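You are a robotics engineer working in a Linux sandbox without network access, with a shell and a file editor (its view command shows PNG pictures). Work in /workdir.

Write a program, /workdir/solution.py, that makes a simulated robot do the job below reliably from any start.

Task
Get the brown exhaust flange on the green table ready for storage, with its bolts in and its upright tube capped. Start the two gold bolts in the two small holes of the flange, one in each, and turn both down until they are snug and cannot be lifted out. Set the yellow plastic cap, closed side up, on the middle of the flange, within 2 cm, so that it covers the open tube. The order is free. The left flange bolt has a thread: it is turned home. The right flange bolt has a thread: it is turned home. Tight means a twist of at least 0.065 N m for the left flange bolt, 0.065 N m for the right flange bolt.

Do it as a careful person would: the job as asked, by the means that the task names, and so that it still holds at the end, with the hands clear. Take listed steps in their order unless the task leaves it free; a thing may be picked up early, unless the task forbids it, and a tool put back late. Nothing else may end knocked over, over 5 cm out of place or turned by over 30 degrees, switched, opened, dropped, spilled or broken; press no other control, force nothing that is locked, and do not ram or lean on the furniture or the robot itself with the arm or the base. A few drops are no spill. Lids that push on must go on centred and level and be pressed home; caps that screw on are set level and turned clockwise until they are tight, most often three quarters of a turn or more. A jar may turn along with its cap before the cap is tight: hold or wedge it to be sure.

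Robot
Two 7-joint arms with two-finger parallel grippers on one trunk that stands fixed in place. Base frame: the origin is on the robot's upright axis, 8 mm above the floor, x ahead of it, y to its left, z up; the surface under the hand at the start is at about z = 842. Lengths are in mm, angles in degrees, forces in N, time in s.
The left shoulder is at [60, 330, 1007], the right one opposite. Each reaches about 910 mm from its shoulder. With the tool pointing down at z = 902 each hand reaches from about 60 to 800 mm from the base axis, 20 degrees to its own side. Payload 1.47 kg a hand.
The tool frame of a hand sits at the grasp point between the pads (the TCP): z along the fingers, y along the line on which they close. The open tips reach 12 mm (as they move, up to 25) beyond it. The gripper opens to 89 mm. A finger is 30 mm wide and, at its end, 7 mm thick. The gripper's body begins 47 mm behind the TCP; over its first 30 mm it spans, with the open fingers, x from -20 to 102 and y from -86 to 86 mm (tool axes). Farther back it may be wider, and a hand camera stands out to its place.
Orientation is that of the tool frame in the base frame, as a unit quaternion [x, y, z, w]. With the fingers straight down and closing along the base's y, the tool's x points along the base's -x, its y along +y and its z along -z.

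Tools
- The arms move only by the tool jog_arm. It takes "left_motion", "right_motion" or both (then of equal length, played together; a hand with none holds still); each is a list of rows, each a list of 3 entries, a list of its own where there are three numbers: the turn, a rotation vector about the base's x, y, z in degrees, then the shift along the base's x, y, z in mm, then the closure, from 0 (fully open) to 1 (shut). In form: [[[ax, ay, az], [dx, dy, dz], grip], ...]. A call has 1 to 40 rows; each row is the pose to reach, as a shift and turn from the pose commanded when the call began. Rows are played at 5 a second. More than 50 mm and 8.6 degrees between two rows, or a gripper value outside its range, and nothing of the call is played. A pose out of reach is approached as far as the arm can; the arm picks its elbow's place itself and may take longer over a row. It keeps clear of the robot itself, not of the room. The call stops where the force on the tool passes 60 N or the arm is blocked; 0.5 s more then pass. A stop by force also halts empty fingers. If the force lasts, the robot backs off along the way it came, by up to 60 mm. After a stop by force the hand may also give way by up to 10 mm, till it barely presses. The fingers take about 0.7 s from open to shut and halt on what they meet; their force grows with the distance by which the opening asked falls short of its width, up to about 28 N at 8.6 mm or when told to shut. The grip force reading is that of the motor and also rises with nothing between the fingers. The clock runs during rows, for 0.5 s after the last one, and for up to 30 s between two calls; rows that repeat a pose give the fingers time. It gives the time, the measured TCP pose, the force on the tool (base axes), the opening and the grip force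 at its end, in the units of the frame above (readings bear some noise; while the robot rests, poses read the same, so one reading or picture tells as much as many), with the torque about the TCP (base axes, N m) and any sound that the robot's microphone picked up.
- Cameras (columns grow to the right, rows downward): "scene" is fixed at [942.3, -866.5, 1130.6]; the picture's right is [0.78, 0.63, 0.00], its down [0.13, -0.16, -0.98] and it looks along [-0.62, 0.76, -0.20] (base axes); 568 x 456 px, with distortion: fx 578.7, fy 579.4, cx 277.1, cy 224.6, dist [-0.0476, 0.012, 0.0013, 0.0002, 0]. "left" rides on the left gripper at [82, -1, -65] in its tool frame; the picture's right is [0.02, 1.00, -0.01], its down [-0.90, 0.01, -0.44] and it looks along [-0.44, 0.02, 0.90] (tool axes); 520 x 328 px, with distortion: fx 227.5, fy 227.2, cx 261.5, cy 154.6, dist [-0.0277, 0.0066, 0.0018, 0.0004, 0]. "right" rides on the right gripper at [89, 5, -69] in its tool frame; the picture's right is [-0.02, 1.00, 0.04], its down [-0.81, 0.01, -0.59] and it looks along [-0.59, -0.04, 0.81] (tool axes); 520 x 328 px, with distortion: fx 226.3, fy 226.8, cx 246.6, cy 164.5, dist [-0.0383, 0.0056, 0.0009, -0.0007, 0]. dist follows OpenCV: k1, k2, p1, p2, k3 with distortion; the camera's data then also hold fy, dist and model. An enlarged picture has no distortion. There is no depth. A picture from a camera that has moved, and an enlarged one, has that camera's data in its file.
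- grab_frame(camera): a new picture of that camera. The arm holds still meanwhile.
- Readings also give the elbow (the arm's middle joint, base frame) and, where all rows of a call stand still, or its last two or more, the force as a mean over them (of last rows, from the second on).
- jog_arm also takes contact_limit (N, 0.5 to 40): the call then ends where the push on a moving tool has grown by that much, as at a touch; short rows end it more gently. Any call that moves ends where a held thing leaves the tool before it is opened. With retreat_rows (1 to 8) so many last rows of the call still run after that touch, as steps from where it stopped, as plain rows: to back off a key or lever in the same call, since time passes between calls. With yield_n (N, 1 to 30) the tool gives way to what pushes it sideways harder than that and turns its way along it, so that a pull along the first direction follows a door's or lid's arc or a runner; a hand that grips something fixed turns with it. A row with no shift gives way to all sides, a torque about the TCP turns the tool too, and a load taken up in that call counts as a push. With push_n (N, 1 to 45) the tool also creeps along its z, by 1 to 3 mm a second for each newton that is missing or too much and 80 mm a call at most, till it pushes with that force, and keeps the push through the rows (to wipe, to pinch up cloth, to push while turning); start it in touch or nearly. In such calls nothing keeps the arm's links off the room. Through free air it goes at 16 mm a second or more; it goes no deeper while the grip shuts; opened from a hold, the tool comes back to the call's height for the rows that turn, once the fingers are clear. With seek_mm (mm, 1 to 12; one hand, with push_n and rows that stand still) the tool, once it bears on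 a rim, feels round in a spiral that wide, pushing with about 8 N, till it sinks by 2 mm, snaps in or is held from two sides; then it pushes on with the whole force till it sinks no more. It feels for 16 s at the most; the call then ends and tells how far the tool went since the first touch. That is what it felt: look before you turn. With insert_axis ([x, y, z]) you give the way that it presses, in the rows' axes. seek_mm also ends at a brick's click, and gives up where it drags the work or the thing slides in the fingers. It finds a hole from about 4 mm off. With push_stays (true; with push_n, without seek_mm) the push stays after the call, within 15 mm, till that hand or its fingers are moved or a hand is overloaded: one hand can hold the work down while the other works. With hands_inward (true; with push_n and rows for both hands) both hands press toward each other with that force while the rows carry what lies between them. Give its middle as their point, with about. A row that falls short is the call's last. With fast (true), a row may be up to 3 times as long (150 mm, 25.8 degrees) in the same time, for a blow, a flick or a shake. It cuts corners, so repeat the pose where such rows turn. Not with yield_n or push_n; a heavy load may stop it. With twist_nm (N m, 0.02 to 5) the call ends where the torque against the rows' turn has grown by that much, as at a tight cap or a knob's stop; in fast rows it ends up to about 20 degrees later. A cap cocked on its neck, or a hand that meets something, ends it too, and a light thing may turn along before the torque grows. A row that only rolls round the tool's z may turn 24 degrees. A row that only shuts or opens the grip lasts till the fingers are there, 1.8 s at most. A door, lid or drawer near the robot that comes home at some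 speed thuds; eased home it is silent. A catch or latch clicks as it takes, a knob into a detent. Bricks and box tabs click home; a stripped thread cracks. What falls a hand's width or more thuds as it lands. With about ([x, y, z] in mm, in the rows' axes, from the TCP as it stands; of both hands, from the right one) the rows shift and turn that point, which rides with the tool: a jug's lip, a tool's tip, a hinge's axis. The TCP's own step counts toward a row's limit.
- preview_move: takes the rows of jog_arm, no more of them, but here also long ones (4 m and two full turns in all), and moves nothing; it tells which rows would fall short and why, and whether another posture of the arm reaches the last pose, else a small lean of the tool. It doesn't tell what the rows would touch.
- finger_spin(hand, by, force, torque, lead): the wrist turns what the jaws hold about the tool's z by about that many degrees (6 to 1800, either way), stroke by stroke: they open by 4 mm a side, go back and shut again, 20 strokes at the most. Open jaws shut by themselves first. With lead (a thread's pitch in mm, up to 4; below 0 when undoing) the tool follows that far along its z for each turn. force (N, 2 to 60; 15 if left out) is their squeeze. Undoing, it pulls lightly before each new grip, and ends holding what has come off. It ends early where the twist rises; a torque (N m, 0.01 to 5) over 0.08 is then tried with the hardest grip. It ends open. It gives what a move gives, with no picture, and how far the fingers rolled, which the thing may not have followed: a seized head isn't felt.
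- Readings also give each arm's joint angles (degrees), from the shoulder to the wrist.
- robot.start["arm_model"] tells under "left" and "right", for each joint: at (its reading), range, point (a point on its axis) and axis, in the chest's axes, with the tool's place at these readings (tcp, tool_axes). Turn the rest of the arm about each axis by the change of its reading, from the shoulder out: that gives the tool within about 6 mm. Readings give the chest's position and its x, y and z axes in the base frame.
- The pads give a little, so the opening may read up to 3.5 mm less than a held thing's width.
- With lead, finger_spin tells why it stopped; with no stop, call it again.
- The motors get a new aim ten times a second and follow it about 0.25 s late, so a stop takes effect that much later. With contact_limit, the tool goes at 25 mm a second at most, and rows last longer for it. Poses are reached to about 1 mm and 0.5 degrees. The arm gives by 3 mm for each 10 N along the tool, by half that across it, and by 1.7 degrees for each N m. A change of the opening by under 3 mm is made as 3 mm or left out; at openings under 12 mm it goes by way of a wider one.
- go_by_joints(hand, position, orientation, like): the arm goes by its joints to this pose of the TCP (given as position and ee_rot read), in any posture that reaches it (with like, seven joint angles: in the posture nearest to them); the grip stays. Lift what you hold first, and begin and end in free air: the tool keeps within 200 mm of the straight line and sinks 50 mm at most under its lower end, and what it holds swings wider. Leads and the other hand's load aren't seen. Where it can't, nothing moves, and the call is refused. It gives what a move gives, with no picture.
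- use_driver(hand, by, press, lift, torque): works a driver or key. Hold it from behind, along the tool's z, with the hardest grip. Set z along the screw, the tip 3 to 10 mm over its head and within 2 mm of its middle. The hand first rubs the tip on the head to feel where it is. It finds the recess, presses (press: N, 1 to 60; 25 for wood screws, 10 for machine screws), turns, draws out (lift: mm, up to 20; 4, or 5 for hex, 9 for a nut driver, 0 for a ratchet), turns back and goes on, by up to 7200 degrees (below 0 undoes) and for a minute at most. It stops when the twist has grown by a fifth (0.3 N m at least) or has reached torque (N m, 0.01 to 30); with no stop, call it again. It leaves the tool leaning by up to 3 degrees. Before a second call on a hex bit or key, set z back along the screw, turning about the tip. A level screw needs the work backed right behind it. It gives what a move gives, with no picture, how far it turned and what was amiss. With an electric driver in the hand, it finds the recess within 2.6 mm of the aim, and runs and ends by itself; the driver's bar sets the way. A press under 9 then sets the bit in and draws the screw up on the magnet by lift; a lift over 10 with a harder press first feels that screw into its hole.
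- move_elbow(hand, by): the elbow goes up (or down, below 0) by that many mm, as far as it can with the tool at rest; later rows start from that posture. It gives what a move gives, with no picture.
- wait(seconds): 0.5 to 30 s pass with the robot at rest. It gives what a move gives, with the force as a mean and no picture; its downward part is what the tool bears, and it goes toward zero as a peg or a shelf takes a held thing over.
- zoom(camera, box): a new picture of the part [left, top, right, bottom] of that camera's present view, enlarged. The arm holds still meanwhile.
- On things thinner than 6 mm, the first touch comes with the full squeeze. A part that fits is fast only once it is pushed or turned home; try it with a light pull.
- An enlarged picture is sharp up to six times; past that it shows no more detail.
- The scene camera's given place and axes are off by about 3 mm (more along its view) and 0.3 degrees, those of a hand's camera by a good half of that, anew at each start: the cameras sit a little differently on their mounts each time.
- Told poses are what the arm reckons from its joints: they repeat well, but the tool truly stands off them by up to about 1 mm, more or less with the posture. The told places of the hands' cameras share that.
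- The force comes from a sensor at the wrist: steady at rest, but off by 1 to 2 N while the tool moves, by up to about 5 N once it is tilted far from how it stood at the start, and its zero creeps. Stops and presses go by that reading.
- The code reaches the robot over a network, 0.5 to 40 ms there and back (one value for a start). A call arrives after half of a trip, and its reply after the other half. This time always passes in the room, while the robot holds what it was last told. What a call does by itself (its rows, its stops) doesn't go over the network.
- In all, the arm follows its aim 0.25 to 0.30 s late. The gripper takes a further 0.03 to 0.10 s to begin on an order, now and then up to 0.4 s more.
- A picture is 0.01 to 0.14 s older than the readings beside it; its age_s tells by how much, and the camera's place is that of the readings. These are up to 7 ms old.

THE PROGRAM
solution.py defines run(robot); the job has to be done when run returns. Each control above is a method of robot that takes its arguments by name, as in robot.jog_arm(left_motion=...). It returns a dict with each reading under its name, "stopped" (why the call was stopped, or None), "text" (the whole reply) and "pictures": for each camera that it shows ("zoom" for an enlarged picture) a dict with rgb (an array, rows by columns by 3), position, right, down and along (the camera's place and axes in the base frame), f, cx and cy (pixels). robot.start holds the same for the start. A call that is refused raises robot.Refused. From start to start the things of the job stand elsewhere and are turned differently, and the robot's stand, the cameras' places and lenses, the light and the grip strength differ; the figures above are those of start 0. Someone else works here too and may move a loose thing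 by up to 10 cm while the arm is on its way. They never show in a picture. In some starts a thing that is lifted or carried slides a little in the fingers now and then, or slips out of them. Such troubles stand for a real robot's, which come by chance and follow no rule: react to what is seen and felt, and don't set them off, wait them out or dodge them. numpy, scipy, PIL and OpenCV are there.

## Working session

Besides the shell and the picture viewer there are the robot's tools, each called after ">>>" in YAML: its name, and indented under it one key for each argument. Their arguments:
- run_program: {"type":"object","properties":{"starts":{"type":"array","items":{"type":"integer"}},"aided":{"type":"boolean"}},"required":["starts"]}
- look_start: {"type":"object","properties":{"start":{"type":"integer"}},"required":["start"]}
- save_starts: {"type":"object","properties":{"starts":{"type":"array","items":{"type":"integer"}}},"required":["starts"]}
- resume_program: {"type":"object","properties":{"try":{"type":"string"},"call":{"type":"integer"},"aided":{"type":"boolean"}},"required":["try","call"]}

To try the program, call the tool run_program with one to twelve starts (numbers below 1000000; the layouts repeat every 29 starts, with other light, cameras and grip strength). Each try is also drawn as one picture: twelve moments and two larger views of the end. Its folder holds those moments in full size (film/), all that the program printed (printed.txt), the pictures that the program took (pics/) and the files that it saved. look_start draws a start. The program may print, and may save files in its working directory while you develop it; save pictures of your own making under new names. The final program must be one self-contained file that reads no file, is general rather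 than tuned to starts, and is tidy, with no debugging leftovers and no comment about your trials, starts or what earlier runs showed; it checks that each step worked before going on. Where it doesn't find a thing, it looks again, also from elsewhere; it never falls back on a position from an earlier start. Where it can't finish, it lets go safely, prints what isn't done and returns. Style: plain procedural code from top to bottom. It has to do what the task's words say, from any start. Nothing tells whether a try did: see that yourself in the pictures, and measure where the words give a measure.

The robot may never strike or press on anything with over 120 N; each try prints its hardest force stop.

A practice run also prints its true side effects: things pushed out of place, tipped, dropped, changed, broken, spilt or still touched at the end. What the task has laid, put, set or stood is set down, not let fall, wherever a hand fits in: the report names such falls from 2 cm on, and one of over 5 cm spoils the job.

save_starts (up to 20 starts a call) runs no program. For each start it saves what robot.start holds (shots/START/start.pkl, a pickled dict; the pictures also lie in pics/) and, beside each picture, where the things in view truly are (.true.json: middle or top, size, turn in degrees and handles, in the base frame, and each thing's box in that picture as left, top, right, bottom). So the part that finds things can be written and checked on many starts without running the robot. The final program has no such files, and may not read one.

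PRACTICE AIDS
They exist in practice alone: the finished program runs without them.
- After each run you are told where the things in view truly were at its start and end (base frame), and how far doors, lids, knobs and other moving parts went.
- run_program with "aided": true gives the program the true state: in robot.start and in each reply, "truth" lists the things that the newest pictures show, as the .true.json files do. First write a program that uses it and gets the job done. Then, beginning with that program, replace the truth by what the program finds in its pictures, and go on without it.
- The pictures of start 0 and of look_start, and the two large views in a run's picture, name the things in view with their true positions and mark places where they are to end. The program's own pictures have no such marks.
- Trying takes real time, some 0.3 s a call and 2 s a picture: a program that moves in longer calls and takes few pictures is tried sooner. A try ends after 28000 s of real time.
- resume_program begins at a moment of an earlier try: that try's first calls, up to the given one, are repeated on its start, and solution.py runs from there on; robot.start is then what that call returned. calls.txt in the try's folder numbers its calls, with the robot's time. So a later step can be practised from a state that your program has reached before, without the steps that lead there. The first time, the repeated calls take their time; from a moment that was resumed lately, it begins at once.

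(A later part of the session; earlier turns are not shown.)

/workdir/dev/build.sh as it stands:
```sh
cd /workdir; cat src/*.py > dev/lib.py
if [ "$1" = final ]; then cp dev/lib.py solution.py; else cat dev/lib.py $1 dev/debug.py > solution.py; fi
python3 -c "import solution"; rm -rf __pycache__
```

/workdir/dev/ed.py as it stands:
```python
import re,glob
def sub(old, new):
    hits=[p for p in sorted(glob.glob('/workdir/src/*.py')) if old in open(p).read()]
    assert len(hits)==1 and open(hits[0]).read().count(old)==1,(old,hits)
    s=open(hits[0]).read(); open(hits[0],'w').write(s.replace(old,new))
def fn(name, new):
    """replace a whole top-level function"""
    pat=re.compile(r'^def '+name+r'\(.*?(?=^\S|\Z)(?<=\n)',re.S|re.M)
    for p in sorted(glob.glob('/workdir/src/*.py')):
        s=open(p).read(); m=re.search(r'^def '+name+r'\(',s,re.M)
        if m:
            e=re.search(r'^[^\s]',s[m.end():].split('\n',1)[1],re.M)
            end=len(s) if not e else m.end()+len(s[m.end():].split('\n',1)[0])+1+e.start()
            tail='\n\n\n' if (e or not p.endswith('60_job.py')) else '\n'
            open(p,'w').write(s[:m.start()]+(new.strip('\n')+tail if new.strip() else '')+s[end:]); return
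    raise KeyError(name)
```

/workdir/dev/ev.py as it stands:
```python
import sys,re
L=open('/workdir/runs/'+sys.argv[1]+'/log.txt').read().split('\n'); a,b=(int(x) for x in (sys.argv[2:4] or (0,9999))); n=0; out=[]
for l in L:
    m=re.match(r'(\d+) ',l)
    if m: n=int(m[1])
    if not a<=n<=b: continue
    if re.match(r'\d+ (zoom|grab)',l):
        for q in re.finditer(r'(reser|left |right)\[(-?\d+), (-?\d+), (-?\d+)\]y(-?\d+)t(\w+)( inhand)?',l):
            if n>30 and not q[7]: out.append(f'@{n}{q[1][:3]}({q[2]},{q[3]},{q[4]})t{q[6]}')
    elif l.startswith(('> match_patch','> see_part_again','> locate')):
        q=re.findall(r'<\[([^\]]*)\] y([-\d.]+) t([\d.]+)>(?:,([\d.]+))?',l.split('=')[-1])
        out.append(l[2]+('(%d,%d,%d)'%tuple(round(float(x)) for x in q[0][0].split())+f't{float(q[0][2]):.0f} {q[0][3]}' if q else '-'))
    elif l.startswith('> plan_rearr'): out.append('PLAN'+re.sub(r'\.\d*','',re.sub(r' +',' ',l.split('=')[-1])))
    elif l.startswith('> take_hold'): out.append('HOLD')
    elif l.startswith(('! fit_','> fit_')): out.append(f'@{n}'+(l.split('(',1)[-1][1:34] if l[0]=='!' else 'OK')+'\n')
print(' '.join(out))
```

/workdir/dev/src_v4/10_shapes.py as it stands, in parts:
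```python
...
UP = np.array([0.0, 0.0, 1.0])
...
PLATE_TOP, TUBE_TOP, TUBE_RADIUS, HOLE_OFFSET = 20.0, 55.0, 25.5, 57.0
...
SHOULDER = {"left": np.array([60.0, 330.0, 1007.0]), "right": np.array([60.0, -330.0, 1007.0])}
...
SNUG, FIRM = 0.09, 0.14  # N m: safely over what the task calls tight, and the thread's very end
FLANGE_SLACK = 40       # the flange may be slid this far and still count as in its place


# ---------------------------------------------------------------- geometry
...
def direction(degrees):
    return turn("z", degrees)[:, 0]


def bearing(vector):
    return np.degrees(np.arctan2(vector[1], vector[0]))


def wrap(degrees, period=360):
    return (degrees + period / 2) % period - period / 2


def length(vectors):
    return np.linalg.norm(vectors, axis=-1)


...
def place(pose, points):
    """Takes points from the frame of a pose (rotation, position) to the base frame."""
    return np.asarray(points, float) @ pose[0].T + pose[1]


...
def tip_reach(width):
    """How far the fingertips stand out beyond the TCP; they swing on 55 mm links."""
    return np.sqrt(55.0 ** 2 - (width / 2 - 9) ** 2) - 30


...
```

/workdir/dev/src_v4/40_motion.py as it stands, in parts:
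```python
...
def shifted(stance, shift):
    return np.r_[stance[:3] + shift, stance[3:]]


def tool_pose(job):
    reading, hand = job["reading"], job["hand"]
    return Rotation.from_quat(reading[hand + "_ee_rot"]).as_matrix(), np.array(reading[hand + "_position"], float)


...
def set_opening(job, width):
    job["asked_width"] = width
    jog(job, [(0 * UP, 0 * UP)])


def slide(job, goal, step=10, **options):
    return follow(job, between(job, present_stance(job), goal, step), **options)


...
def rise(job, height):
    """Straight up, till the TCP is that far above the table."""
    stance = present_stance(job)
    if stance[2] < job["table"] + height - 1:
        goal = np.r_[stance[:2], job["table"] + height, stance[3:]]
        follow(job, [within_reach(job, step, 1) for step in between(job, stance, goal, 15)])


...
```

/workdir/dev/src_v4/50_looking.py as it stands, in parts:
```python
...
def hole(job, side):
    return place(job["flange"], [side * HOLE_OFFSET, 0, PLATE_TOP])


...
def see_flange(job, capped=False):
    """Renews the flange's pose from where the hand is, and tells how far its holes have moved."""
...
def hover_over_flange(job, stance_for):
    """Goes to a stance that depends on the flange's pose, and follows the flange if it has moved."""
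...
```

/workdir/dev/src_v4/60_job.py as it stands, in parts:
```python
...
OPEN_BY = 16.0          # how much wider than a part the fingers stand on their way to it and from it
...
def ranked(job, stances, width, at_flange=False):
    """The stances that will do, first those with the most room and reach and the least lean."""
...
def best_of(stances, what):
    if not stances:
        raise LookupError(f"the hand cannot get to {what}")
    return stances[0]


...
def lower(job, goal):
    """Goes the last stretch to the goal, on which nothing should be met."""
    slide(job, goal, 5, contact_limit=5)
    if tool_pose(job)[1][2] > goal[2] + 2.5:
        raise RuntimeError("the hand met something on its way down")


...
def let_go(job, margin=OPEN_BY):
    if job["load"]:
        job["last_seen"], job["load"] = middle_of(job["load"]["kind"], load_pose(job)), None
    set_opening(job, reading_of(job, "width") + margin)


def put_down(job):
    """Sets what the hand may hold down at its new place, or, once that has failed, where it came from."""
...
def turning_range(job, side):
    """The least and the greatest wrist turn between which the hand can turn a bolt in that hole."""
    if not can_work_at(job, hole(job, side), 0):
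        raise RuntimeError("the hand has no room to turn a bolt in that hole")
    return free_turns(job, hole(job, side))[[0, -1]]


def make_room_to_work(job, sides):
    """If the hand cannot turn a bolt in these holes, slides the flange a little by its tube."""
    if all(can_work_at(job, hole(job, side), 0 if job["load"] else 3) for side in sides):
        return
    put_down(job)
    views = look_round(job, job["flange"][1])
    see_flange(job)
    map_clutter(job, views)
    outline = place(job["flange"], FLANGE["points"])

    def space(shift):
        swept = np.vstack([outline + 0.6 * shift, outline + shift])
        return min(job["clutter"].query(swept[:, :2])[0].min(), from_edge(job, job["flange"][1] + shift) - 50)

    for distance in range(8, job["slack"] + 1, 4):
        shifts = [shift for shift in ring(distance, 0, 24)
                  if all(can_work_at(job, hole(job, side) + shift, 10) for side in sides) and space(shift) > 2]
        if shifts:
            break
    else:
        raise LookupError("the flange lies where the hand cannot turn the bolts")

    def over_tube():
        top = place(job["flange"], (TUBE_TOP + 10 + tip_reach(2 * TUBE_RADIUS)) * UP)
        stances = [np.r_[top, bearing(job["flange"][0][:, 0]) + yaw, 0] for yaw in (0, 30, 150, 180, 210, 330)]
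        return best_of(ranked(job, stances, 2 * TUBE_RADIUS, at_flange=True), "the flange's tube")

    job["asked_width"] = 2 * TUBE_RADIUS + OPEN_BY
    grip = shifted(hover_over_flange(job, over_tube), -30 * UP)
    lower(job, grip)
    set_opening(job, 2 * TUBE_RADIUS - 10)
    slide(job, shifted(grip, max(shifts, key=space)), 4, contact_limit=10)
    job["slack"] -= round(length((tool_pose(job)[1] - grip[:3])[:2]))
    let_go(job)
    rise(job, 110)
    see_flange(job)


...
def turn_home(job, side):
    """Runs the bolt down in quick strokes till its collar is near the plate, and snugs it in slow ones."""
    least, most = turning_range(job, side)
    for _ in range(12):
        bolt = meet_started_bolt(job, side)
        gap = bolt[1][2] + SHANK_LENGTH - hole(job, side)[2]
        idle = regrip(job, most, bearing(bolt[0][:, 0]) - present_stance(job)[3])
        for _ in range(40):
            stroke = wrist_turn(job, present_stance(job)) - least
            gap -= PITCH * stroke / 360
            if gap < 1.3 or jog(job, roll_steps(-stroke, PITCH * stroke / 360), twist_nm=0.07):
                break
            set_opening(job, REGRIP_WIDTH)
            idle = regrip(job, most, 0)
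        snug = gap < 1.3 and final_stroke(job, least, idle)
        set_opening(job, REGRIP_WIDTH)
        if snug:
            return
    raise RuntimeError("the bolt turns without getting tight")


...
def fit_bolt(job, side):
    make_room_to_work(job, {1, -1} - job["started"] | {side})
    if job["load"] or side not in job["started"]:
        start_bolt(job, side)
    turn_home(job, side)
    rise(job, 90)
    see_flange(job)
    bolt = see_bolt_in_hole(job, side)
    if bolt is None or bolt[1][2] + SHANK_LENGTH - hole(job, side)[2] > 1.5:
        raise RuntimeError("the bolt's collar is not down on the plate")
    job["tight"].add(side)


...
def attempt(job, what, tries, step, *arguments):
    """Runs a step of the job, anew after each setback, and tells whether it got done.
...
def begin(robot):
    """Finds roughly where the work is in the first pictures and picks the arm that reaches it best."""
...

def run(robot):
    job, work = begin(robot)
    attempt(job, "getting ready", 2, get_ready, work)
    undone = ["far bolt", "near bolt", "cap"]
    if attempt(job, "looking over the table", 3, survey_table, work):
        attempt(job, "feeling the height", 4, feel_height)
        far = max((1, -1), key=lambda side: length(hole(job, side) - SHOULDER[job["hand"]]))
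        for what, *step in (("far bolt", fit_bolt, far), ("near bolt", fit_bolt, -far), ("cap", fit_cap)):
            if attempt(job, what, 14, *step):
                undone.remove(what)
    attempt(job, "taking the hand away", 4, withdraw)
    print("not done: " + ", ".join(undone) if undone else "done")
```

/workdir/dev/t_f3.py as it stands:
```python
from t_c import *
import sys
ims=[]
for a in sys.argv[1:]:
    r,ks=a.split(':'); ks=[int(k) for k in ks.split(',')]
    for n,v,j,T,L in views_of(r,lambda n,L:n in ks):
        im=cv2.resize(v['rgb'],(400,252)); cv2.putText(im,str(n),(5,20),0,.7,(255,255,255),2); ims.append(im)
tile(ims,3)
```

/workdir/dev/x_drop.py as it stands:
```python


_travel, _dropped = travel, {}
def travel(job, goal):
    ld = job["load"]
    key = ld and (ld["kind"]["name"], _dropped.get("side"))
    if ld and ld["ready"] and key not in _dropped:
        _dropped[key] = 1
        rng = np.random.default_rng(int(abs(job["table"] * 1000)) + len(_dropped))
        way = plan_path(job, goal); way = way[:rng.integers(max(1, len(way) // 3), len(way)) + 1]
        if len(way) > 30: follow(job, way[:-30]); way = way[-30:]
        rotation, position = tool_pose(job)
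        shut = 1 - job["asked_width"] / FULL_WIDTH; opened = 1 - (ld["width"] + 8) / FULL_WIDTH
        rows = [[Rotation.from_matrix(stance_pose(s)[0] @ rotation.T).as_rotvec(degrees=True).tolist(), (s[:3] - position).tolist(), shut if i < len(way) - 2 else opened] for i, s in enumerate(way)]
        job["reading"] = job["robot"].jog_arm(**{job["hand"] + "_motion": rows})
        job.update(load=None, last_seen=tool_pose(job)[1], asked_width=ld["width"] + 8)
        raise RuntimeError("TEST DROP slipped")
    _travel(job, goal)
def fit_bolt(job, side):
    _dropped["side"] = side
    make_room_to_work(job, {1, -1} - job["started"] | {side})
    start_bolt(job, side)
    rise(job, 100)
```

```bash
cd /workdir; grep "^\(6[24]\|8[0246]\|9[02468]\|100\|128\|130\) " runs/022_start37/log.txt | sed -e 's/  */ /g; s/F \[[^]]*\] Mz [-0-9.]*//' | cut -c1-200; grep -n "^\(5[89]\|13[5-9]\) " runs/022_start37/log.txt | grep zoom | cut -c1-150;  python3 dev/t_f3.py 022_start37:58,59,137 
```

```text
62 92.4 jog l10 [570.7 118.3 911.6 -62.3 0. ]  w 24.8 q [65, 26, -49, 102, 22, 62, 125] el 1254 
64 96.1 jog l9 {'twist_nm': 0.07} [ 570.7 118.3 910.9 -242.8 0. ]  w 16.8 q [39, 20, -19, 102, 7, 59, -45] el 1267 
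80 124.3 jog l9 {'twist_nm': 0.07} [ 570.6 118. 908.3 -242.7 -0. ]  w 16.8 q [39, 20, -19, 103, 7, 59, -45] el 1266 
82 127.8 jog l10 [570.7 119. 908.3 -62.7 0. ]  w 24.8 q [63, 26, -47, 102, 22, 62, 125] el 1254 
84 131.7 jog l9 {'twist_nm': 0.07} [ 570.2 118.5 907.4 -242.4 -0. ]  w 16.8 q [40, 20, -20, 103, 8, 59, -45] el 1266 
86 135.2 jog l10 [570.6 118.5 907.8 -62.5 -0.1]  w 24.8 q [63, 26, -48, 102, 22, 62, 125] el 1254 
90 142.4 jog l10 [570.4 118.3 906.8 -62.4 -0.1]  w 24.8 q [63, 26, -47, 102, 22, 61, 126] el 1255 
92 146.1 jog l9 {'twist_nm': 0.07} [ 570.4 118.3 906.1 -242.5 -0.1]  w 18.1 q [40, 20, -20, 103, 8, 59, -45] el 1266 
94 149.6 jog l10 [570.7 118.6 906.4 -62.4 -0.1]  w 24.8 q [63, 26, -48, 102, 22, 62, 125] el 1254 
96 154.5 jog l9 {'twist_nm': 0.07} [ 571.1 118.8 905.7 -242.5 0.1]  w 18.3 q [38, 20, -18, 103, 7, 58, -45] el 1266 
98 158.8 jog l10 [570.9 118.1 904.9 -62.4 -0.1]  w 24.8 q [62, 26, -46, 102, 21, 61, 126] el 1255 
100 162.9 jog l9 {'twist_nm': 0.07} [ 570.8 118.5 904. -242.8 0. ]  w 18.1 q [39, 20, -18, 103, 7, 58, -45] el 1266 
128 212.7 jog l9 {'twist_nm': 0.07} [ 570.7 118.5 898.8 -242.8 0.1]  w 18.3 q [36, 20, -15, 104, 6, 57, -44] el 1265 
130 216.2 jog l10 [570.6 118.6 899.1 -62.4 -0.1]  w 25.2 q [61, 26, -44, 103, 21, 60, 126] el 1254 
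73:58 zoom left [172, 131, 440, 299] right[570, 119, 881]y-63t0
76:59 zoom left [208, 163, 326, 238] 
156:137 zoom left [142, 119, 405, 285] exhau[522, 142, 873]y-28t0 right[572, 116, 868]y142t0
159:139 zoom left [135, 119, 398, 285] 
```

View /workdir/runs/022_start37/film.png

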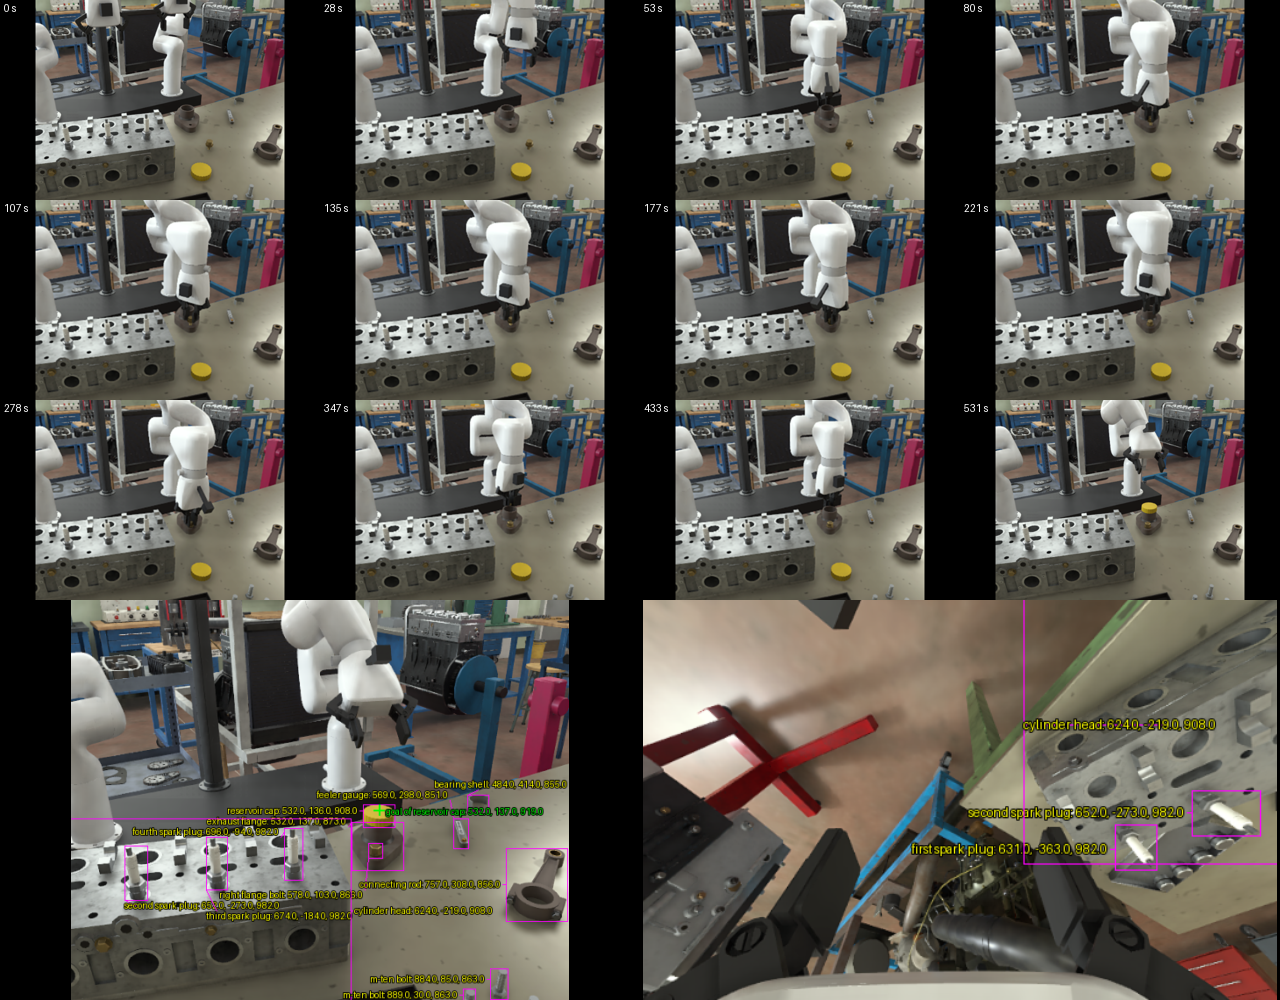

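```bash
cd /workdir/dev; cat > t_sw.py <<'E'
import re,sys,glob,numpy as np
for f in sorted(sum([glob.glob(f'/workdir/runs/{p}*/log.txt') for p in sys.argv[1:]],[])):
    sw=[];W=[];prev=None;yaw=None;out=[];fin=0
    for l in open(f):
        m=re.match(r'\d+ [\d.]+ jog [lr](\d+) (\{.*?\})? ?\[([^\]]*)\] .* w ([\d.]+) q \[([^\]]*)\]',l)
        if m:
            q=np.array(m[5].split(','),float)
            if m[2]=="{'twist_nm': 0.07}": sw.append(abs(q-prev)[[0,1,2]].max()); W.append(float(m[4])); q2=q[1]
            prev=q
        if l.startswith('> final_stroke'): fin=1
        m=re.match(r'> see_flange.*= ([\d.]+) <.* y([-\d.]+) t',l)
        if m:
            y=float(m[2])
            if sw: out.append(f'[n{len(sw)} sw{np.mean(sw):.0f} q2 {q2:.0f} w{max(W)}{" F" if fin else ""} d{float(m[1]):.0f} y{(y-yaw+90)%180-90:.1f}]')
            elif fin: out.append(f'F d{float(m[1]):.0f} y{(y-yaw+90)%180-90:.1f}')
            sw=[];W=[];yaw=y;fin=0
    print(f.split('/')[-2][9:],' '.join(out))
E
python3 t_sw.py 018 021 022
```

```text
23 [n10 sw51 q2 49 w17.1 F d2 y0.6] F d5 y2.5 [n11 sw51 q2 34 w16.8 F d4 y-2.9]
24 [n10 sw52 q2 46 w17.2 F d8 y-3.9] F d7 y-1.1 [n10 sw52 q2 43 w17.2 F d6 y-3.3] F d5 y-1.8
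26 [n10 sw45 q2 24 w16.8 F d4 y-1.9] F d6 y-2.6 [n11 sw11 q2 5 w16.8 F d7 y-2.3]
21 [n11 sw39 q2 -18 w16.7 F d5 y-3.8] [n11 sw50 q2 -29 w16.7 F d3 y0.2]
29 [n13 sw26 q2 11 w16.8 F d1 y-0.5] F d2 y0.4 [n10 sw21 q2 8 w17.1 F d1 y0.0] F d5 y-4.5
30 [n11 sw46 q2 56 w16.8 F d1 y-0.3] [n11 sw45 q2 26 w16.8 F d2 y-0.4]
31 [n10 sw49 q2 26 w16.7 F d2 y-1.4] F d5 y-3.1 [n11 sw29 q2 13 w16.7 F d3 y0.1]
7 [n9 sw43 q2 22 w17.2 F d1 y0.0] F d3 y0.9 [n10 sw38 q2 20 w17.2 F d1 y0.0] F d5 y-2.1 F d7 y-5.2
8 [n13 sw30 q2 20 w17.2 d7 y-2.2] [n6 sw29 q2 21 w16.8 F d4 y-1.2] [n11 sw3 q2 -1 w17.2 F d3 y-2.0]
32 [n10 sw52 q2 36 w16.7 F d2 y0.1] F d3 y0.8 F d4 y-1.5 [n10 sw48 q2 17 w16.7 F d1 y-0.3] F d4 y-2.0
33 [n10 sw28 q2 -10 w17.1 F d0 y0.2] F d3 y-2.5 [n14 sw45 q2 -27 w17.1 F d1 y-0.2] F d2 y-0.7
34 [n10 sw43 q2 58 w16.8 F d1 y1.0] F d3 y1.3 F d4 y-1.5 [n10 sw52 q2 36 w17.2 F d1 y-0.8] F d5 y-3.4
35 [n11 sw48 q2 53 w16.8 F d6 y-4.0] [n11 sw51 q2 37 w16.8 F d9 y-2.9]
36 [n10 sw43 q2 23 w16.7 F d3 y1.3] [n10 sw38 q2 19 w17.3 F d0 y-0.3] F d4 y-3.3
37 [n17 sw29 q2 20 w18.3 d16 y-8.7] [n1 sw23 q2 21 w16.8 F d2 y-0.1] F d6 y-2.1 [n10 sw1 q2 0 w16.8 F d1 y-0.2] F d4 y-0.8 F d8 y-4.8
38 [n11 sw47 q2 53 w16.8 F d3 y-2.5] [n10 sw50 q2 33 w16.8 F d1 y-1.1] F d2 y0.9
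39 [n10 sw53 q2 34 w16.8 F d0 y-0.1] F d2 y0.3 [n13 sw22 q2 12 w16.8 F d0 y-0.1] F d1 y-0.7
```

```bash
cd /workdir/dev; python3 - <<'E'
from ed import *
sub('''    """Runs the bolt down in quick strokes till its collar is near the plate, and snugs it in slow ones."""
    least, most = turning_range(job, side)
''','''    """Runs the bolt down in quick strokes till its collar is near the plate, and snugs it in slow ones.

    Strokes of half a turn are left out: after them a new grip does not centre the head on the pads.
    """
    least, most = turning_range(job, side)
    if most - least < 240:
        most = min(most, least + 160)
''')
sub("hole(job, side)[2] > 1.5:","hole(job, side)[2] > 2.2:")
sub('''        if shifts:
            break
    else:
        raise LookupError("the flange lies where the hand cannot turn the bolts")

    def over_tube():
        top = place(job["flange"], (TUBE_TOP + 10 + tip_reach(2 * TUBE_RADIUS)) * UP)
        stances = [np.r_[top, bearing(job["flange"][0][:, 0]) + yaw, 0] for yaw in (0, 30, 150, 180, 210, 330)]
        return best_of(ranked(job, stances, 2 * TUBE_RADIUS, at_flange=True), "the flange's tube")

    job["asked_width"] = 2 * TUBE_RADIUS + OPEN_BY
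    grip = shifted(hover_over_flange(job, over_tube), -30 * UP)
    lower(job, grip)
    set_opening(job, 2 * TUBE_RADIUS - 10)
    slide(job, shifted(grip, max(shifts, key=space)), 4, contact_limit=10)
    job["slack"] -= round(length((tool_pose(job)[1] - grip[:3])[:2]))
    let_go(job)
    rise(job, 110)
    see_flange(job)
''','''        if shifts:
            move_flange(job, max(shifts, key=space), 0)
            return
    raise LookupError("the flange lies where the hand cannot turn the bolts")


def turn_flange_back(job, first_pose):
    """If the flange has turned far along with the bolts, turns it back to how it lay."""
    def turned():
        return wrap(bearing(job["flange"][0][:, 0]) - bearing(first_pose[0][:, 0]), 180)

    if abs(turned()) > FLANGE_TWIST:
        put_down(job)
        move_flange(job, 0 * UP, -turned())
    if abs(turned()) > FLANGE_TWIST:
        raise RuntimeError("the flange did not follow the hand")
''')
sub('''def make_room_to_work(job, sides):
    """If the hand cannot turn a bolt in these holes, slides the flange a little by its tube."""
''','''def move_flange(job, shift, degrees):
    """Slides and turns the flange on the table by its tube."""
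    def over_tube():
        top = place(job["flange"], (TUBE_TOP + 10 + tip_reach(2 * TUBE_RADIUS)) * UP)
        stances = [np.r_[top, bearing(job["flange"][0][:, 0]) + yaw, 0] for yaw in (0, 30, 150, 180, 210, 330)]
        return best_of(ranked(job, stances, 2 * TUBE_RADIUS, at_flange=True), "the flange's tube")

    job["asked_width"] = 2 * TUBE_RADIUS + OPEN_BY
    grip = shifted(hover_over_flange(job, over_tube), -30 * UP)
    lower(job, grip)
    set_opening(job, 2 * TUBE_RADIUS - 10)
    slide(job, grip + np.r_[shift, degrees, 0], 4, contact_limit=10)
    job["slack"] -= round(length((tool_pose(job)[1] - grip[:3])[:2]))
    let_go(job)
    rise(job, 110)
    see_flange(job)


def make_room_to_work(job, sides):
    """If the hand cannot turn a bolt in these holes, slides the flange a little."""
''')
sub('''FLANGE_SLACK = 40       # the flange may be slid this far and still count as in its place
''','''FLANGE_SLACK = 40       # the flange may be slid this far and still count as in its place
FLANGE_TWIST = 18       # a flange that has turned by more degrees than this is turned back
''')
fn('run','''
def run(robot):
    job, work = begin(robot)
    attempt(job, "getting ready", 2, get_ready, work)
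    undone = ["the bolts", "the cap"]
    if attempt(job, "looking over the table", 3, survey_table, work):
        attempt(job, "feeling the height", 4, feel_height)
        far = max((1, -1), key=lambda side: length(hole(job, side) - SHOULDER[job["hand"]]))
        steps = [("the far bolt", 14, fit_bolt, far), ("the near bolt", 14, fit_bolt, -far),
                 ("turning the flange back", 3, turn_flange_back, job["flange"]), ("the cap", 14, fit_cap)]
        undone = [step[0] for step in steps if not attempt(job, *step)]
    if not attempt(job, "taking the hand away", 4, withdraw):
        undone.append("taking the hand away")
    print("not done: " + ", ".join(undone) if undone else "done")
''')
E
cat > x_twist.py <<'E'


FLANGE_TWIST = 1.5
_feel0 = feel_height
def feel_height(job):
    if not job["setbacks"]:
        a = np.random.default_rng(int(job["table"] * 1000)).uniform(0, 360)
        job["flange"] = (job["flange"][0], job["flange"][1] + 85 * direction(a))
    _feel0(job)
E
cd ..; sh dev/build.sh dev/x_twist.py
```

```text
(no output)
```

>>> run_program:
  starts: [37,12,22]
  aided: true

```text
start 37: the program ran to its end; ended at 558 s after 382 calls; force stops 0; side effects: none; picture: runs/023_start37/film.png
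truly, at the start (base frame, mm): exhaust flange middle [516.0, 138.0, 873.0], turned -19.0 degrees; reservoir cap middle [765.0, 27.0, 853.0], turned 59.0 degrees; left flange bolt middle [522.0, 32.0, 861.0], turned 3.0 degrees; third spark plug middle [674.0, -184.0, 982.0], turned 76.0 degrees; fourth spark plug middle [696.0, -94.0, 982.0], turned 76.0 degrees; cylinder head middle [624.0, -219.0, 908.0], turned 76.0 degrees; second spark plug middle [652.0, -273.0, 982.0], turned 76.0 degrees; feeler gauge middle [569.0, 298.0, 851.0], turned 148.0 degrees; first spark plug middle [631.0, -363.0, 982.0], turned 76.0 degrees; bearing shell middle [484.0, 414.0, 855.0], turned 96.0 degrees
truly, at the end (base frame, mm): exhaust flange middle [525.0, 140.0, 873.0], turned -19.0 degrees; reservoir cap middle [525.0, 141.0, 908.0], turned 79.0 degrees; left flange bolt middle [471.0, 159.0, 866.0], turned 139.0 degrees; right flange bolt middle [579.0, 122.0, 866.0], turned 68.0 degrees; feeler gauge middle [569.0, 298.0, 851.0], turned 148.0 degrees; fourth spark plug middle [696.0, -94.0, 982.0], turned 76.0 degrees; first spark plug middle [631.0, -363.0, 982.0], turned 76.0 degrees; bearing shell middle [484.0, 414.0, 855.0], turned 96.0 degrees; connecting rod middle [757.0, 308.0, 856.0], turned 119.0 degrees; second spark plug middle [652.0, -273.0, 982.0], turned 76.0 degrees; third spark plug middle [674.0, -184.0, 982.0], turned 76.0 degrees; cylinder head middle [624.0, -219.0, 908.0], turned 76.0 degrees; m-ten bolt middle [884.0, 85.0, 863.0], turned 39.0 degrees; m-ten bolt middle [889.0, 30.0, 863.0], turned 118.0 degrees
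the cap: the cap is no longer where it was
done

start 12: the program ran to its end; ended at 490 s after 316 calls; force stops 0; side effects: none; picture: runs/023_start12/film.png
truly, at the start (base frame, mm): exhaust flange middle [597.0, -259.0, 877.0], turned 51.0 degrees; reservoir cap middle [607.0, -452.0, 857.0], turned -86.0 degrees; third spark plug middle [354.0, -467.0, 986.0], turned 42.0 degrees; second spark plug middle [286.0, -528.0, 986.0], turned 42.0 degrees; fourth spark plug middle [422.0, -405.0, 986.0], turned 42.0 degrees; first spark plug middle [218.0, -590.0, 986.0], turned 42.0 degrees; cylinder head middle [293.0, -468.0, 912.0], turned 42.0 degrees; left flange bolt middle [456.0, -271.0, 865.0], turned -51.0 degrees; bucket tappet middle [381.0, -742.0, 864.0], turned 90.0 degrees; bolt dish middle [563.0, -639.0, 858.0], turned 24.0 degrees; right flange bolt middle [617.0, -360.0, 865.0], turned -51.0 degrees; bucket tappet middle [385.0, -791.0, 864.0], turned 93.0 degrees; m-ten bolt middle [658.0, -556.0, 867.0], turned 36.0 degrees; bearing shell middle [750.0, -69.0, 859.0], turned 0.0 degrees; tappet tray middle [337.0, -814.0, 860.0], turned 92.0 degrees
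truly, at the end (base frame, mm): exhaust flange middle [601.0, -258.0, 877.0], turned 51.0 degrees; reservoir cap middle [600.0, -258.0, 912.0], turned -56.0 degrees; left flange bolt middle [565.0, -302.0, 870.0], turned -48.0 degrees; right flange bolt middle [637.0, -214.0, 870.0], turned -78.0 degrees; fourth spark plug middle [422.0, -405.0, 986.0], turned 42.0 degrees; connecting rod middle [768.0, -313.0, 860.0], turned 41.0 degrees; feeler gauge middle [813.0, -159.0, 855.0], turned 108.0 degrees; bearing shell middle [750.0, -69.0, 859.0], turned 0.0 degrees; third spark plug middle [354.0, -467.0, 986.0], turned 42.0 degrees; m-ten bolt middle [658.0, -556.0, 867.0], turned 36.0 degrees; m-ten bolt middle [709.0, -542.0, 867.0], turned 95.0 degrees; m-ten bolt middle [696.0, -594.0, 867.0], turned 63.0 degrees; m-ten bolt middle [740.0, -581.0, 867.0], turned -7.0 degrees; cylinder head middle [293.0, -468.0, 912.0], turned 42.0 degrees; spanner middle [879.0, -469.0, 852.0], turned 28.0 degrees; second spark plug middle [286.0, -528.0, 986.0], turned 42.0 degrees
done

start 22: the program ran to its end; ended at 478 s after 284 calls; force stops 0; side effects: none; picture: runs/023_start22/film.png
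truly, at the start (base frame, mm): exhaust flange middle [680.0, -98.0, 883.0], turned 164.0 degrees; reservoir cap middle [679.0, -415.0, 863.0], turned 137.0 degrees; fourth spark plug middle [561.0, -359.0, 993.0], turned 59.0 degrees; third spark plug middle [514.0, -438.0, 993.0], turned 59.0 degrees; cylinder head middle [456.0, -457.0, 918.0], turned 59.0 degrees; second spark plug middle [467.0, -517.0, 993.0], turned 59.0 degrees; left flange bolt middle [572.0, -175.0, 871.0], turned -41.0 degrees; first spark plug middle [420.0, -597.0, 993.0], turned 59.0 degrees
truly, at the end (base frame, mm): exhaust flange middle [658.0, -111.0, 883.0], turned 163.0 degrees; reservoir cap middle [658.0, -112.0, 918.0], turned -162.0 degrees; left flange bolt middle [603.0, -95.0, 876.0], turned -31.0 degrees; right flange bolt middle [712.0, -128.0, 876.0], turned -21.0 degrees; fourth spark plug middle [561.0, -359.0, 993.0], turned 59.0 degrees; feeler gauge middle [865.0, 40.0, 861.0], turned 60.0 degrees; third spark plug middle [514.0, -438.0, 993.0], turned 59.0 degrees; connecting rod middle [949.0, -127.0, 866.0], turned 85.0 degrees; bearing shell middle [821.0, 163.0, 865.0], turned 65.0 degrees; m-ten bolt middle [865.0, -378.0, 874.0], turned 2.0 degrees; m-ten bolt middle [817.0, -425.0, 874.0], turned 83.0 degrees; cylinder head middle [456.0, -457.0, 918.0], turned 59.0 degrees; second spark plug middle [467.0, -517.0, 993.0], turned 59.0 degrees
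done
```

```bash
cd /workdir; python3 dev/t_sw.py 023; sh dev/build.sh dev/x_drop.py
```

```text
12 [n10 sw48 q2 25 w16.8 F d2 y-0.8] F d4 y-2.1 [n13 sw19 q2 10 w16.8 F d0 y0.0] F d3 y-0.1
22 [n11 sw49 q2 50 w17.3 F d2 y0.6] [n10 sw47 q2 26 w17.3 F d1 y-0.1] F d3 y-1.5
37 [n27 sw19 q2 20 w17.2 F d1 y-0.3] F d4 y-0.3 F d9 y-4.3 [n10 sw1 q2 0 w16.8 F d1 y-0.9] F d3 y-0.5
```

>>> run_program:
  starts: [21,9,13,16,18]
  aided: true

```text
start 21: the program ran to its end; ended at 582 s after 433 calls; force stops 0; side effects: table feeler was pushed out of place; picture: runs/024_start21/film.png
truly, at the start (base frame, mm): exhaust flange middle [110.0, 697.0, 880.0], turned 147.0 degrees; reservoir cap middle [341.0, 723.0, 861.0], turned -78.0 degrees; feeler gauge middle [13.0, 780.0, 859.0], turned -133.0 degrees; connecting rod middle [169.0, 820.0, 864.0], turned 129.0 degrees; right flange bolt middle [255.0, 711.0, 868.0], turned 48.0 degrees; bearing shell middle [-114.0, 783.0, 863.0], turned 130.0 degrees; left flange bolt middle [194.0, 537.0, 868.0], turned 48.0 degrees; fourth spark plug middle [351.0, 581.0, 990.0], turned 148.0 degrees; spanner middle [258.0, 955.0, 856.0], turned 124.0 degrees; m-ten bolt middle [405.0, 828.0, 871.0], turned 100.0 degrees; third spark plug middle [428.0, 532.0, 990.0], turned 148.0 degrees; shop rag middle [11.0, 1085.0, 854.0], its own corners [[149.0, 1127.0, 854.0], [-25.0, 1221.0, 854.0], [-120.0, 1047.0, 854.0], [53.0, 953.0, 854.0]], 100% lying open
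truly, at the end (base frame, mm): exhaust flange middle [111.0, 696.0, 880.0], turned 148.0 degrees; reservoir cap middle [111.0, 696.0, 916.0], turned -138.0 degrees; right flange bolt middle [62.0, 727.0, 888.0], turned 175.0 degrees; left flange bolt middle [159.0, 665.0, 888.0], turned -141.0 degrees; connecting rod middle [169.0, 821.0, 864.0], turned 129.0 degrees; feeler gauge middle [-19.0, 789.0, 859.0], turned -88.0 degrees; fourth spark plug middle [351.0, 581.0, 990.0], turned 148.0 degrees; bearing shell middle [-114.0, 783.0, 863.0], turned 130.0 degrees; spanner middle [258.0, 955.0, 856.0], turned 124.0 degrees; third spark plug middle [428.0, 532.0, 990.0], turned 148.0 degrees; m-ten bolt middle [405.0, 828.0, 871.0], turned 100.0 degrees; m-ten bolt middle [456.0, 796.0, 871.0], turned 122.0 degrees; m-ten bolt middle [444.0, 851.0, 871.0], turned 168.0 degrees; cylinder head middle [446.0, 473.0, 915.0], turned 148.0 degrees; m-ten bolt middle [491.0, 833.0, 871.0], turned 180.0 degrees
the far bolt: TEST DROP slipped
the far bolt: the bolt lies where the fingers cannot take it
the far bolt: the hand met something on its way down
the near bolt: TEST DROP slipped
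the cap: TEST DROP slipped
done

start 9: the program ran to its end; ended at 315 s after 226 calls; force stops 0; side effects: reservoir cap tipped; picture: runs/024_start9/film.png
truly, at the start (base frame, mm): exhaust flange middle [691.0, -181.0, 875.0], turned 56.0 degrees; reservoir cap middle [749.0, -361.0, 855.0], turned 155.0 degrees; fourth spark plug middle [557.0, -410.0, 984.0], turned 48.0 degrees; third spark plug middle [496.0, -478.0, 984.0], turned 48.0 degrees; left flange bolt middle [538.0, -220.0, 863.0], turned -39.0 degrees; cylinder head middle [435.0, -486.0, 910.0], turned 48.0 degrees; second spark plug middle [434.0, -547.0, 984.0], turned 48.0 degrees; first spark plug middle [373.0, -616.0, 984.0], turned 48.0 degrees; right flange bolt middle [714.0, -271.0, 863.0], turned -39.0 degrees
truly, at the end (base frame, mm): exhaust flange middle [691.0, -181.0, 875.0], turned 56.0 degrees; reservoir cap middle [691.0, -180.0, 910.0], turned 68.0 degrees; left flange bolt middle [659.0, -228.0, 882.0], turned 94.0 degrees; right flange bolt middle [723.0, -134.0, 883.0], turned -79.0 degrees; connecting rod middle [837.0, -230.0, 858.0], turned 96.0 degrees; fourth spark plug middle [557.0, -410.0, 984.0], turned 48.0 degrees; feeler gauge middle [836.0, 17.0, 853.0], turned 74.0 degrees; m-ten bolt middle [824.0, -419.0, 865.0], turned 80.0 degrees; third spark plug middle [496.0, -478.0, 984.0], turned 48.0 degrees; m-ten bolt middle [793.0, -462.0, 865.0], turned 41.0 degrees; m-ten bolt middle [885.0, -452.0, 865.0], turned 69.0 degrees; bearing shell middle [809.0, 138.0, 857.0], turned 19.0 degrees; m-ten bolt middle [846.0, -486.0, 865.0], turned 40.0 degrees; spanner middle [1012.0, -268.0, 850.0], turned 102.0 degrees; cylinder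 head middle [435.0, -486.0, 910.0], turned 48.0 degrees; bolt dish middle [717.0, -564.0, 856.0], turned 43.0 degrees
the far bolt: TEST DROP slipped
the near bolt: TEST DROP slipped
the cap: there is no clear way for the hand
the cap: there is no clear way for the hand
the cap: TEST DROP slipped
done

start 13: the program ran to its end; ended at 623 s after 453 calls; force stops 0; side effects: none; picture: runs/024_start13/film.png
truly, at the start (base frame, mm): exhaust flange middle [584.0, -99.0, 883.0], turned -169.0 degrees; reservoir cap middle [669.0, -234.0, 864.0], turned -49.0 degrees; left flange bolt middle [477.0, -225.0, 871.0], turned -42.0 degrees; third spark plug middle [516.0, -471.0, 993.0], turned 38.0 degrees; cylinder head middle [455.0, -467.0, 918.0], turned 38.0 degrees; second spark plug middle [443.0, -527.0, 993.0], turned 38.0 degrees; fourth spark plug middle [589.0, -415.0, 993.0], turned 38.0 degrees; first spark plug middle [370.0, -583.0, 993.0], turned 38.0 degrees; right flange bolt middle [650.0, -288.0, 871.0], turned -42.0 degrees; bearing shell middle [719.0, 68.0, 866.0], turned 102.0 degrees
truly, at the end (base frame, mm): exhaust flange middle [583.0, -100.0, 883.0], turned -170.0 degrees; reservoir cap middle [583.0, -99.0, 919.0], turned -166.0 degrees; left flange bolt middle [527.0, -110.0, 891.0], turned -69.0 degrees; right flange bolt middle [639.0, -90.0, 891.0], turned -72.0 degrees; bearing shell middle [719.0, 68.0, 866.0], turned 102.0 degrees; fourth spark plug middle [589.0, -415.0, 993.0], turned 38.0 degrees; feeler gauge middle [813.0, -19.0, 862.0], turned -110.0 degrees; connecting rod middle [801.0, -268.0, 867.0], turned 66.0 degrees; third spark plug middle [516.0, -471.0, 993.0], turned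 38.0 degrees; cylinder head middle [455.0, -467.0, 918.0], turned 38.0 degrees; m-ten bolt middle [754.0, -448.0, 874.0], turned 10.0 degrees; m-ten bolt middle [716.0, -481.0, 874.0], turned 34.0 degrees
the far bolt: TEST DROP slipped
the far bolt: the bolt is no longer where it was
the far bolt: the bolt is no longer where it was
the near bolt: TEST DROP slipped
the near bolt: the hand fell short of its goal (out of reach)
the cap: TEST DROP slipped
done

start 16: the program ran to its end; ended at 412 s after 284 calls; force stops 0; side effects: none; picture: runs/024_start16/film.png
truly, at the start (base frame, mm): exhaust flange middle [563.0, 256.0, 873.0], turned 178.0 degrees; reservoir cap middle [765.0, 68.0, 853.0], turned 121.0 degrees; bearing shell middle [495.0, 392.0, 855.0], turned 77.0 degrees; feeler gauge middle [684.0, 387.0, 850.0], turned 142.0 degrees; left flange bolt middle [563.0, 39.0, 861.0], turned 7.0 degrees; right flange bolt middle [724.0, 128.0, 861.0], turned 7.0 degrees; fourth spark plug middle [712.0, -57.0, 982.0], turned 92.0 degrees
truly, at the end (base frame, mm): exhaust flange middle [566.0, 257.0, 873.0], turned 179.0 degrees; reservoir cap middle [567.0, 257.0, 908.0], turned -94.0 degrees; right flange bolt middle [623.0, 255.0, 880.0], turned -163.0 degrees; left flange bolt middle [509.0, 258.0, 881.0], turned -104.0 degrees; bearing shell middle [495.0, 392.0, 855.0], turned 77.0 degrees; feeler gauge middle [684.0, 387.0, 850.0], turned 142.0 degrees; connecting rod middle [819.0, 269.0, 856.0], turned 75.0 degrees; fourth spark plug middle [712.0, -57.0, 982.0], turned 92.0 degrees; first spark plug middle [722.0, -333.0, 982.0], turned 92.0 degrees; second spark plug middle [719.0, -241.0, 982.0], turned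 92.0 degrees; m-ten bolt middle [907.0, 107.0, 863.0], turned 53.0 degrees; shop rag middle [790.0, 570.0, 846.0], its own corners [[921.0, 510.0, 846.0], [853.0, 696.0, 846.0], [666.0, 628.0, 846.0], [734.0, 443.0, 846.0]], 100% lying open; third spark plug middle [716.0, -149.0, 982.0], turned 92.0 degrees; cylinder head middle [677.0, -196.0, 908.0], turned 92.0 degrees
the far bolt: TEST DROP slipped
the near bolt: TEST DROP slipped
the near bolt: the hand fell short of its goal (out of reach)
the cap: TEST DROP slipped
done

start 18: the program ran to its end; ended at 314 s after 235 calls; force stops 0; side effects: none; picture: runs/024_start18/film.png
truly, at the start (base frame, mm): exhaust flange middle [632.0, -148.0, 874.0], turned 125.0 degrees; reservoir cap middle [693.0, -477.0, 854.0], turned 96.0 degrees; fourth spark plug middle [503.0, -457.0, 984.0], turned 52.0 degrees; third spark plug middle [446.0, -529.0, 984.0], turned 52.0 degrees; second spark plug middle [389.0, -602.0, 984.0], turned 52.0 degrees; cylinder head middle [386.0, -541.0, 909.0], turned 52.0 degrees; left flange bolt middle [507.0, -244.0, 862.0], turned -47.0 degrees; first spark plug middle [332.0, -674.0, 984.0], turned 52.0 degrees
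truly, at the end (base frame, mm): exhaust flange middle [632.0, -148.0, 874.0], turned 125.0 degrees; reservoir cap middle [633.0, -149.0, 909.0], turned 102.0 degrees; right flange bolt middle [665.0, -195.0, 882.0], turned -21.0 degrees; left flange bolt middle [599.0, -101.0, 881.0], turned 48.0 degrees; feeler gauge middle [796.0, -155.0, 852.0], turned 151.0 degrees; bearing shell middle [778.0, -18.0, 856.0], turned 24.0 degrees; fourth spark plug middle [503.0, -457.0, 984.0], turned 52.0 degrees; connecting rod middle [852.0, -329.0, 857.0], turned 35.0 degrees; m-ten bolt middle [775.0, -483.0, 865.0], turned 2.0 degrees; third spark plug middle [446.0, -529.0, 984.0], turned 52.0 degrees; m-ten bolt middle [740.0, -529.0, 865.0], turned 51.0 degrees
the far bolt: TEST DROP slipped
the near bolt: TEST DROP slipped
the cap: TEST DROP slipped
done
```

```bash
cd /workdir; python3 dev/ev.py 024_start21 60 260 | cut -c1-1300; echo ====;  python3 dev/ev.py 024_start9 150 | cut -c1-900; echo ====; python3 dev/ev.py 024_start13 0 380| cut -c1-900; for r in 13 16; do grep "out of reach," runs/024_start$r/log.txt | sed -e 's/  */ /g; s/F \[[^]]*\] Mz [-0-9.]*//; s/hand out of reach, approached as far as the arm can//' | cut -c1-260; done
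```

```text
@69the bolt lies where the fingers c
 m(142,746,868)t102 0.91 m(142,747,868)t102 0.88 m(142,747,870)t106 0.90 PLAN ([143 764 881 210 15 ],31,[-49 855 881 285 15 ])  s(141,746,868)t102  @96the hand met something on its way
 m(141,746,868)t102 0.85 m(141,746,868)t102 0.87 m(141,746,869)t105 0.89 PLAN ([141 762 881 210 10 ],31,[-59 883 881 285 10 ])  s(140,746,868)t102  s(141,746,868)t102  HOLD @132rig(-58,882,865)t105 m(-44,877,868)t102 0.88 m(-43,877,868)t102 0.85 m(-43,877,867)t105 0.90 PLAN ([-58 890 879 270 0 ],31,[ 1 910 880 270 0 ])  s(-43,876,867)t105  s(-44,874,867)t105  HOLD @164rig(1,904,865)t105 m(16,900,868)t102 0.85 m(16,899,868)t102 0.89 m(16,900,869)t105 0.90 PLAN ([-10 907 883 342 -35 ],23,[ 40 824 877 180 65 ])  s(16,899,868)t102  s(16,899,868)t102  HOLD @204rig(60,824,868)t0 m(60,824,853)t0 0.90 m(60,824,853)t0 0.92 m(60,824,853)t0 0.92 s(60,824,853)t0  s(60,824,853)t0  HOLD @231OK
 @233rig(62,727,888)t0 m(194,537,853)t0 0.92 PLAN ([190 539 884 330 -15 ],23,[233 681 884 270 -15 ])  s(195,537,853)t0  s(194,537,853)t0  HOLD
====
====
m(838,-200,886)t180 0.51 m(836,-202,886)t180 0.46 m(828,-198,888)t153 0.54 m(657,-226,871)t102 0.28 m(649,-289,855)t0 0.89 PLAN ([ 649 -287 887 240 -5 ],23,[ 580 -217 887 225 -5 ])  s(649,-288,855)t0  s(649,-288,855)t0  HOLD @70rig(580,-218,871)t0 m(579,-218,855)t0 0.91 m(579,-218,855)t0 0.90 m(579,-218,856)t0 0.90 s(579,-218,855)t0  s(579,-218,855)t0  HOLD @83TEST DROP slipped')
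 @86rig(612,-149,871)t0 m(611,-150,855)t0 0.91 m(611,-149,855)t0 0.88 m(612,-149,856)t0 0.90 PLAN ([ 615 -157 887 300 0 ],23,[ 586 -201 887 120 0 ])  s(612,-150,855)t0  @109the bolt is no longer where it wa
 m(612,-150,855)t0 0.89 m(611,-149,855)t0 0.89 m(611,-149,856)t0 0.90 PLAN ([ 613 -158 887 285 0 ],23,[ 653 -154 887 150 0 ])  s(611,-149,855)t0  @137the bolt is no longer where it wa
 m(611,-150,855)t0 0.92 m(611,-150,855)t0 0.88 m(611,-150,856)t1 0.89 PLAN ([ 613 -158 887 105 0 ],23,[ 669 -155 887 210 0 ])  s(612,-149,855)t0  s(612,-149,855)t0  HOLD @173rig(663,-158,871)t0 m(662,-159,855)t0 0.92 m(662,-159,855)t0 0.91 m(662,-159,856)t1 0.91 s(662,-159,855)t0  s(662,-158,855)t0  HOLD @202OK
 @204rig(639,-90,891)t0 m(476,-226,855)t0 0.87 s(476,-227,855)t0  s(476,-227,855)t0  HOLD @215TEST DROP slipped')
 @219lef(527,-174,868)t99 m(517,-163,871)t102 0.86 m(517,-163,871)t102 0.84 m(517,-163,871)t99 0.90 PLAN ([ 527 -175 884 225 0 ],31,[ 547 -215 883 315 0 ])  s(518,-162,871)t99  s(518,-161,871)t99  HOLD @253lef(551,-214,868)t99 m(538,-225,871)t102 0.85 m(539,-226,871)t102 0.82 m(539,-226,870)t99 0.90 PLAN ([ 551 -215 884 300 -15 ],31,[ 492 -255 884 330 -15 ])  s(539,-225,870)t99  s(538,-225,870)t99  HOLD @291lef(492,-255,868)t99 m(487,-270,871)t102 0.86 m(487,-270,871)t102 0.84 m(487,-270,870)t98 0.88 PLAN ([ 492 -256 884 315 -15 ],31,[ 452 -276 884 300 -15 ])  s(486,-270,871)t102  s(485,-271,871)t102  HOLD @331lef(451,-274,868)t99 m(442,-287,870)t102 0.88 m(442,-288,870)t102 0.85 m(442,-287,871)t100 0.90 PLAN ([ 456 -264 885 236 -35 ],23,[ 521 -223 879 180 64])  s(442,-286,871)t100  s(443,-285,871)t100  HOLD @375lef(542,-223,871)t0 m(543,-224,855)t0 0.93 @378the hand fell short of its go

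376 523.0 jog r2 [ 539.2 -223.8 1066.1 -182.3 1.7]  w 39.1 q [11, 40, 5, 43, 176, -95, -164] el 1197 ['right : row 2 (row 2: joint 5, 6 at its end (1 is at the shoulder); short by 6.0 mm and 2.0 degrees']
378 524.5 jog r8 [ 538.5 -224. 1063.6 -163.6 1.7]  w 39.1 q [4, 40, 23, 46, 165, -94, -176] el 1200 ['right : row 3 (row 3: joint 6, 7 at its end (1 is at the shoulder); short by 2.0 mm and 4.0 degrees']
379 525.3 jog r7 [ 537.2 -224.1 1066.9 -163.6 1.8]  w 39.1 q [4, 40, 23, 45, 165, -95, -176] el 1201 ['right : row 1 (row 1: joint 6, 7 at its end (1 is at the shoulder); short by 12.0 mm and 0.0 degree']
163 232.3 mov l1 {'hand': 'left', 'by': 55.96684202207254} [ 624.4 144.9 877.9 -180. 64.8]  w 23.2 q [51, 34, -20, 134, 34, -47, 2] el 1222 ['left : row 1']
169 243.6 jog l4 [ 636.6 144.5 1053.9 -181.5 25.3]  w 39.1 q [20, 53, 11, 23, 161, -82, -158] el 1144 ['left : row 1 (row 1: the arm is stretched; short by 2.0 mm and 4.0 degrees)']
170 246.6 jog l7 [ 633.5 146.1 1067.5 -181.8 26. ]  w 39.1 q [21, 51, 1, 24, 171, -81, -161] el 1152 ['left : row 2 (row 2: joint 6 at its end (1 is at the shoulder); short by 15.0 mm and 1.0 degrees)']Traceback (most recent call last):
  File "/workdir/dev/ev.py", line 2, in <module>
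    L=open('/workdir/runs/'+sys.argv[1]+'/log.txt').read().split('\n'); a,b=(int(x) for x in (sys.argv[2:4] or (0,9999))); n=0; out=[]
                                                                        ^^^
ValueError: not enough values to unpack (expected 2, got 1)
```

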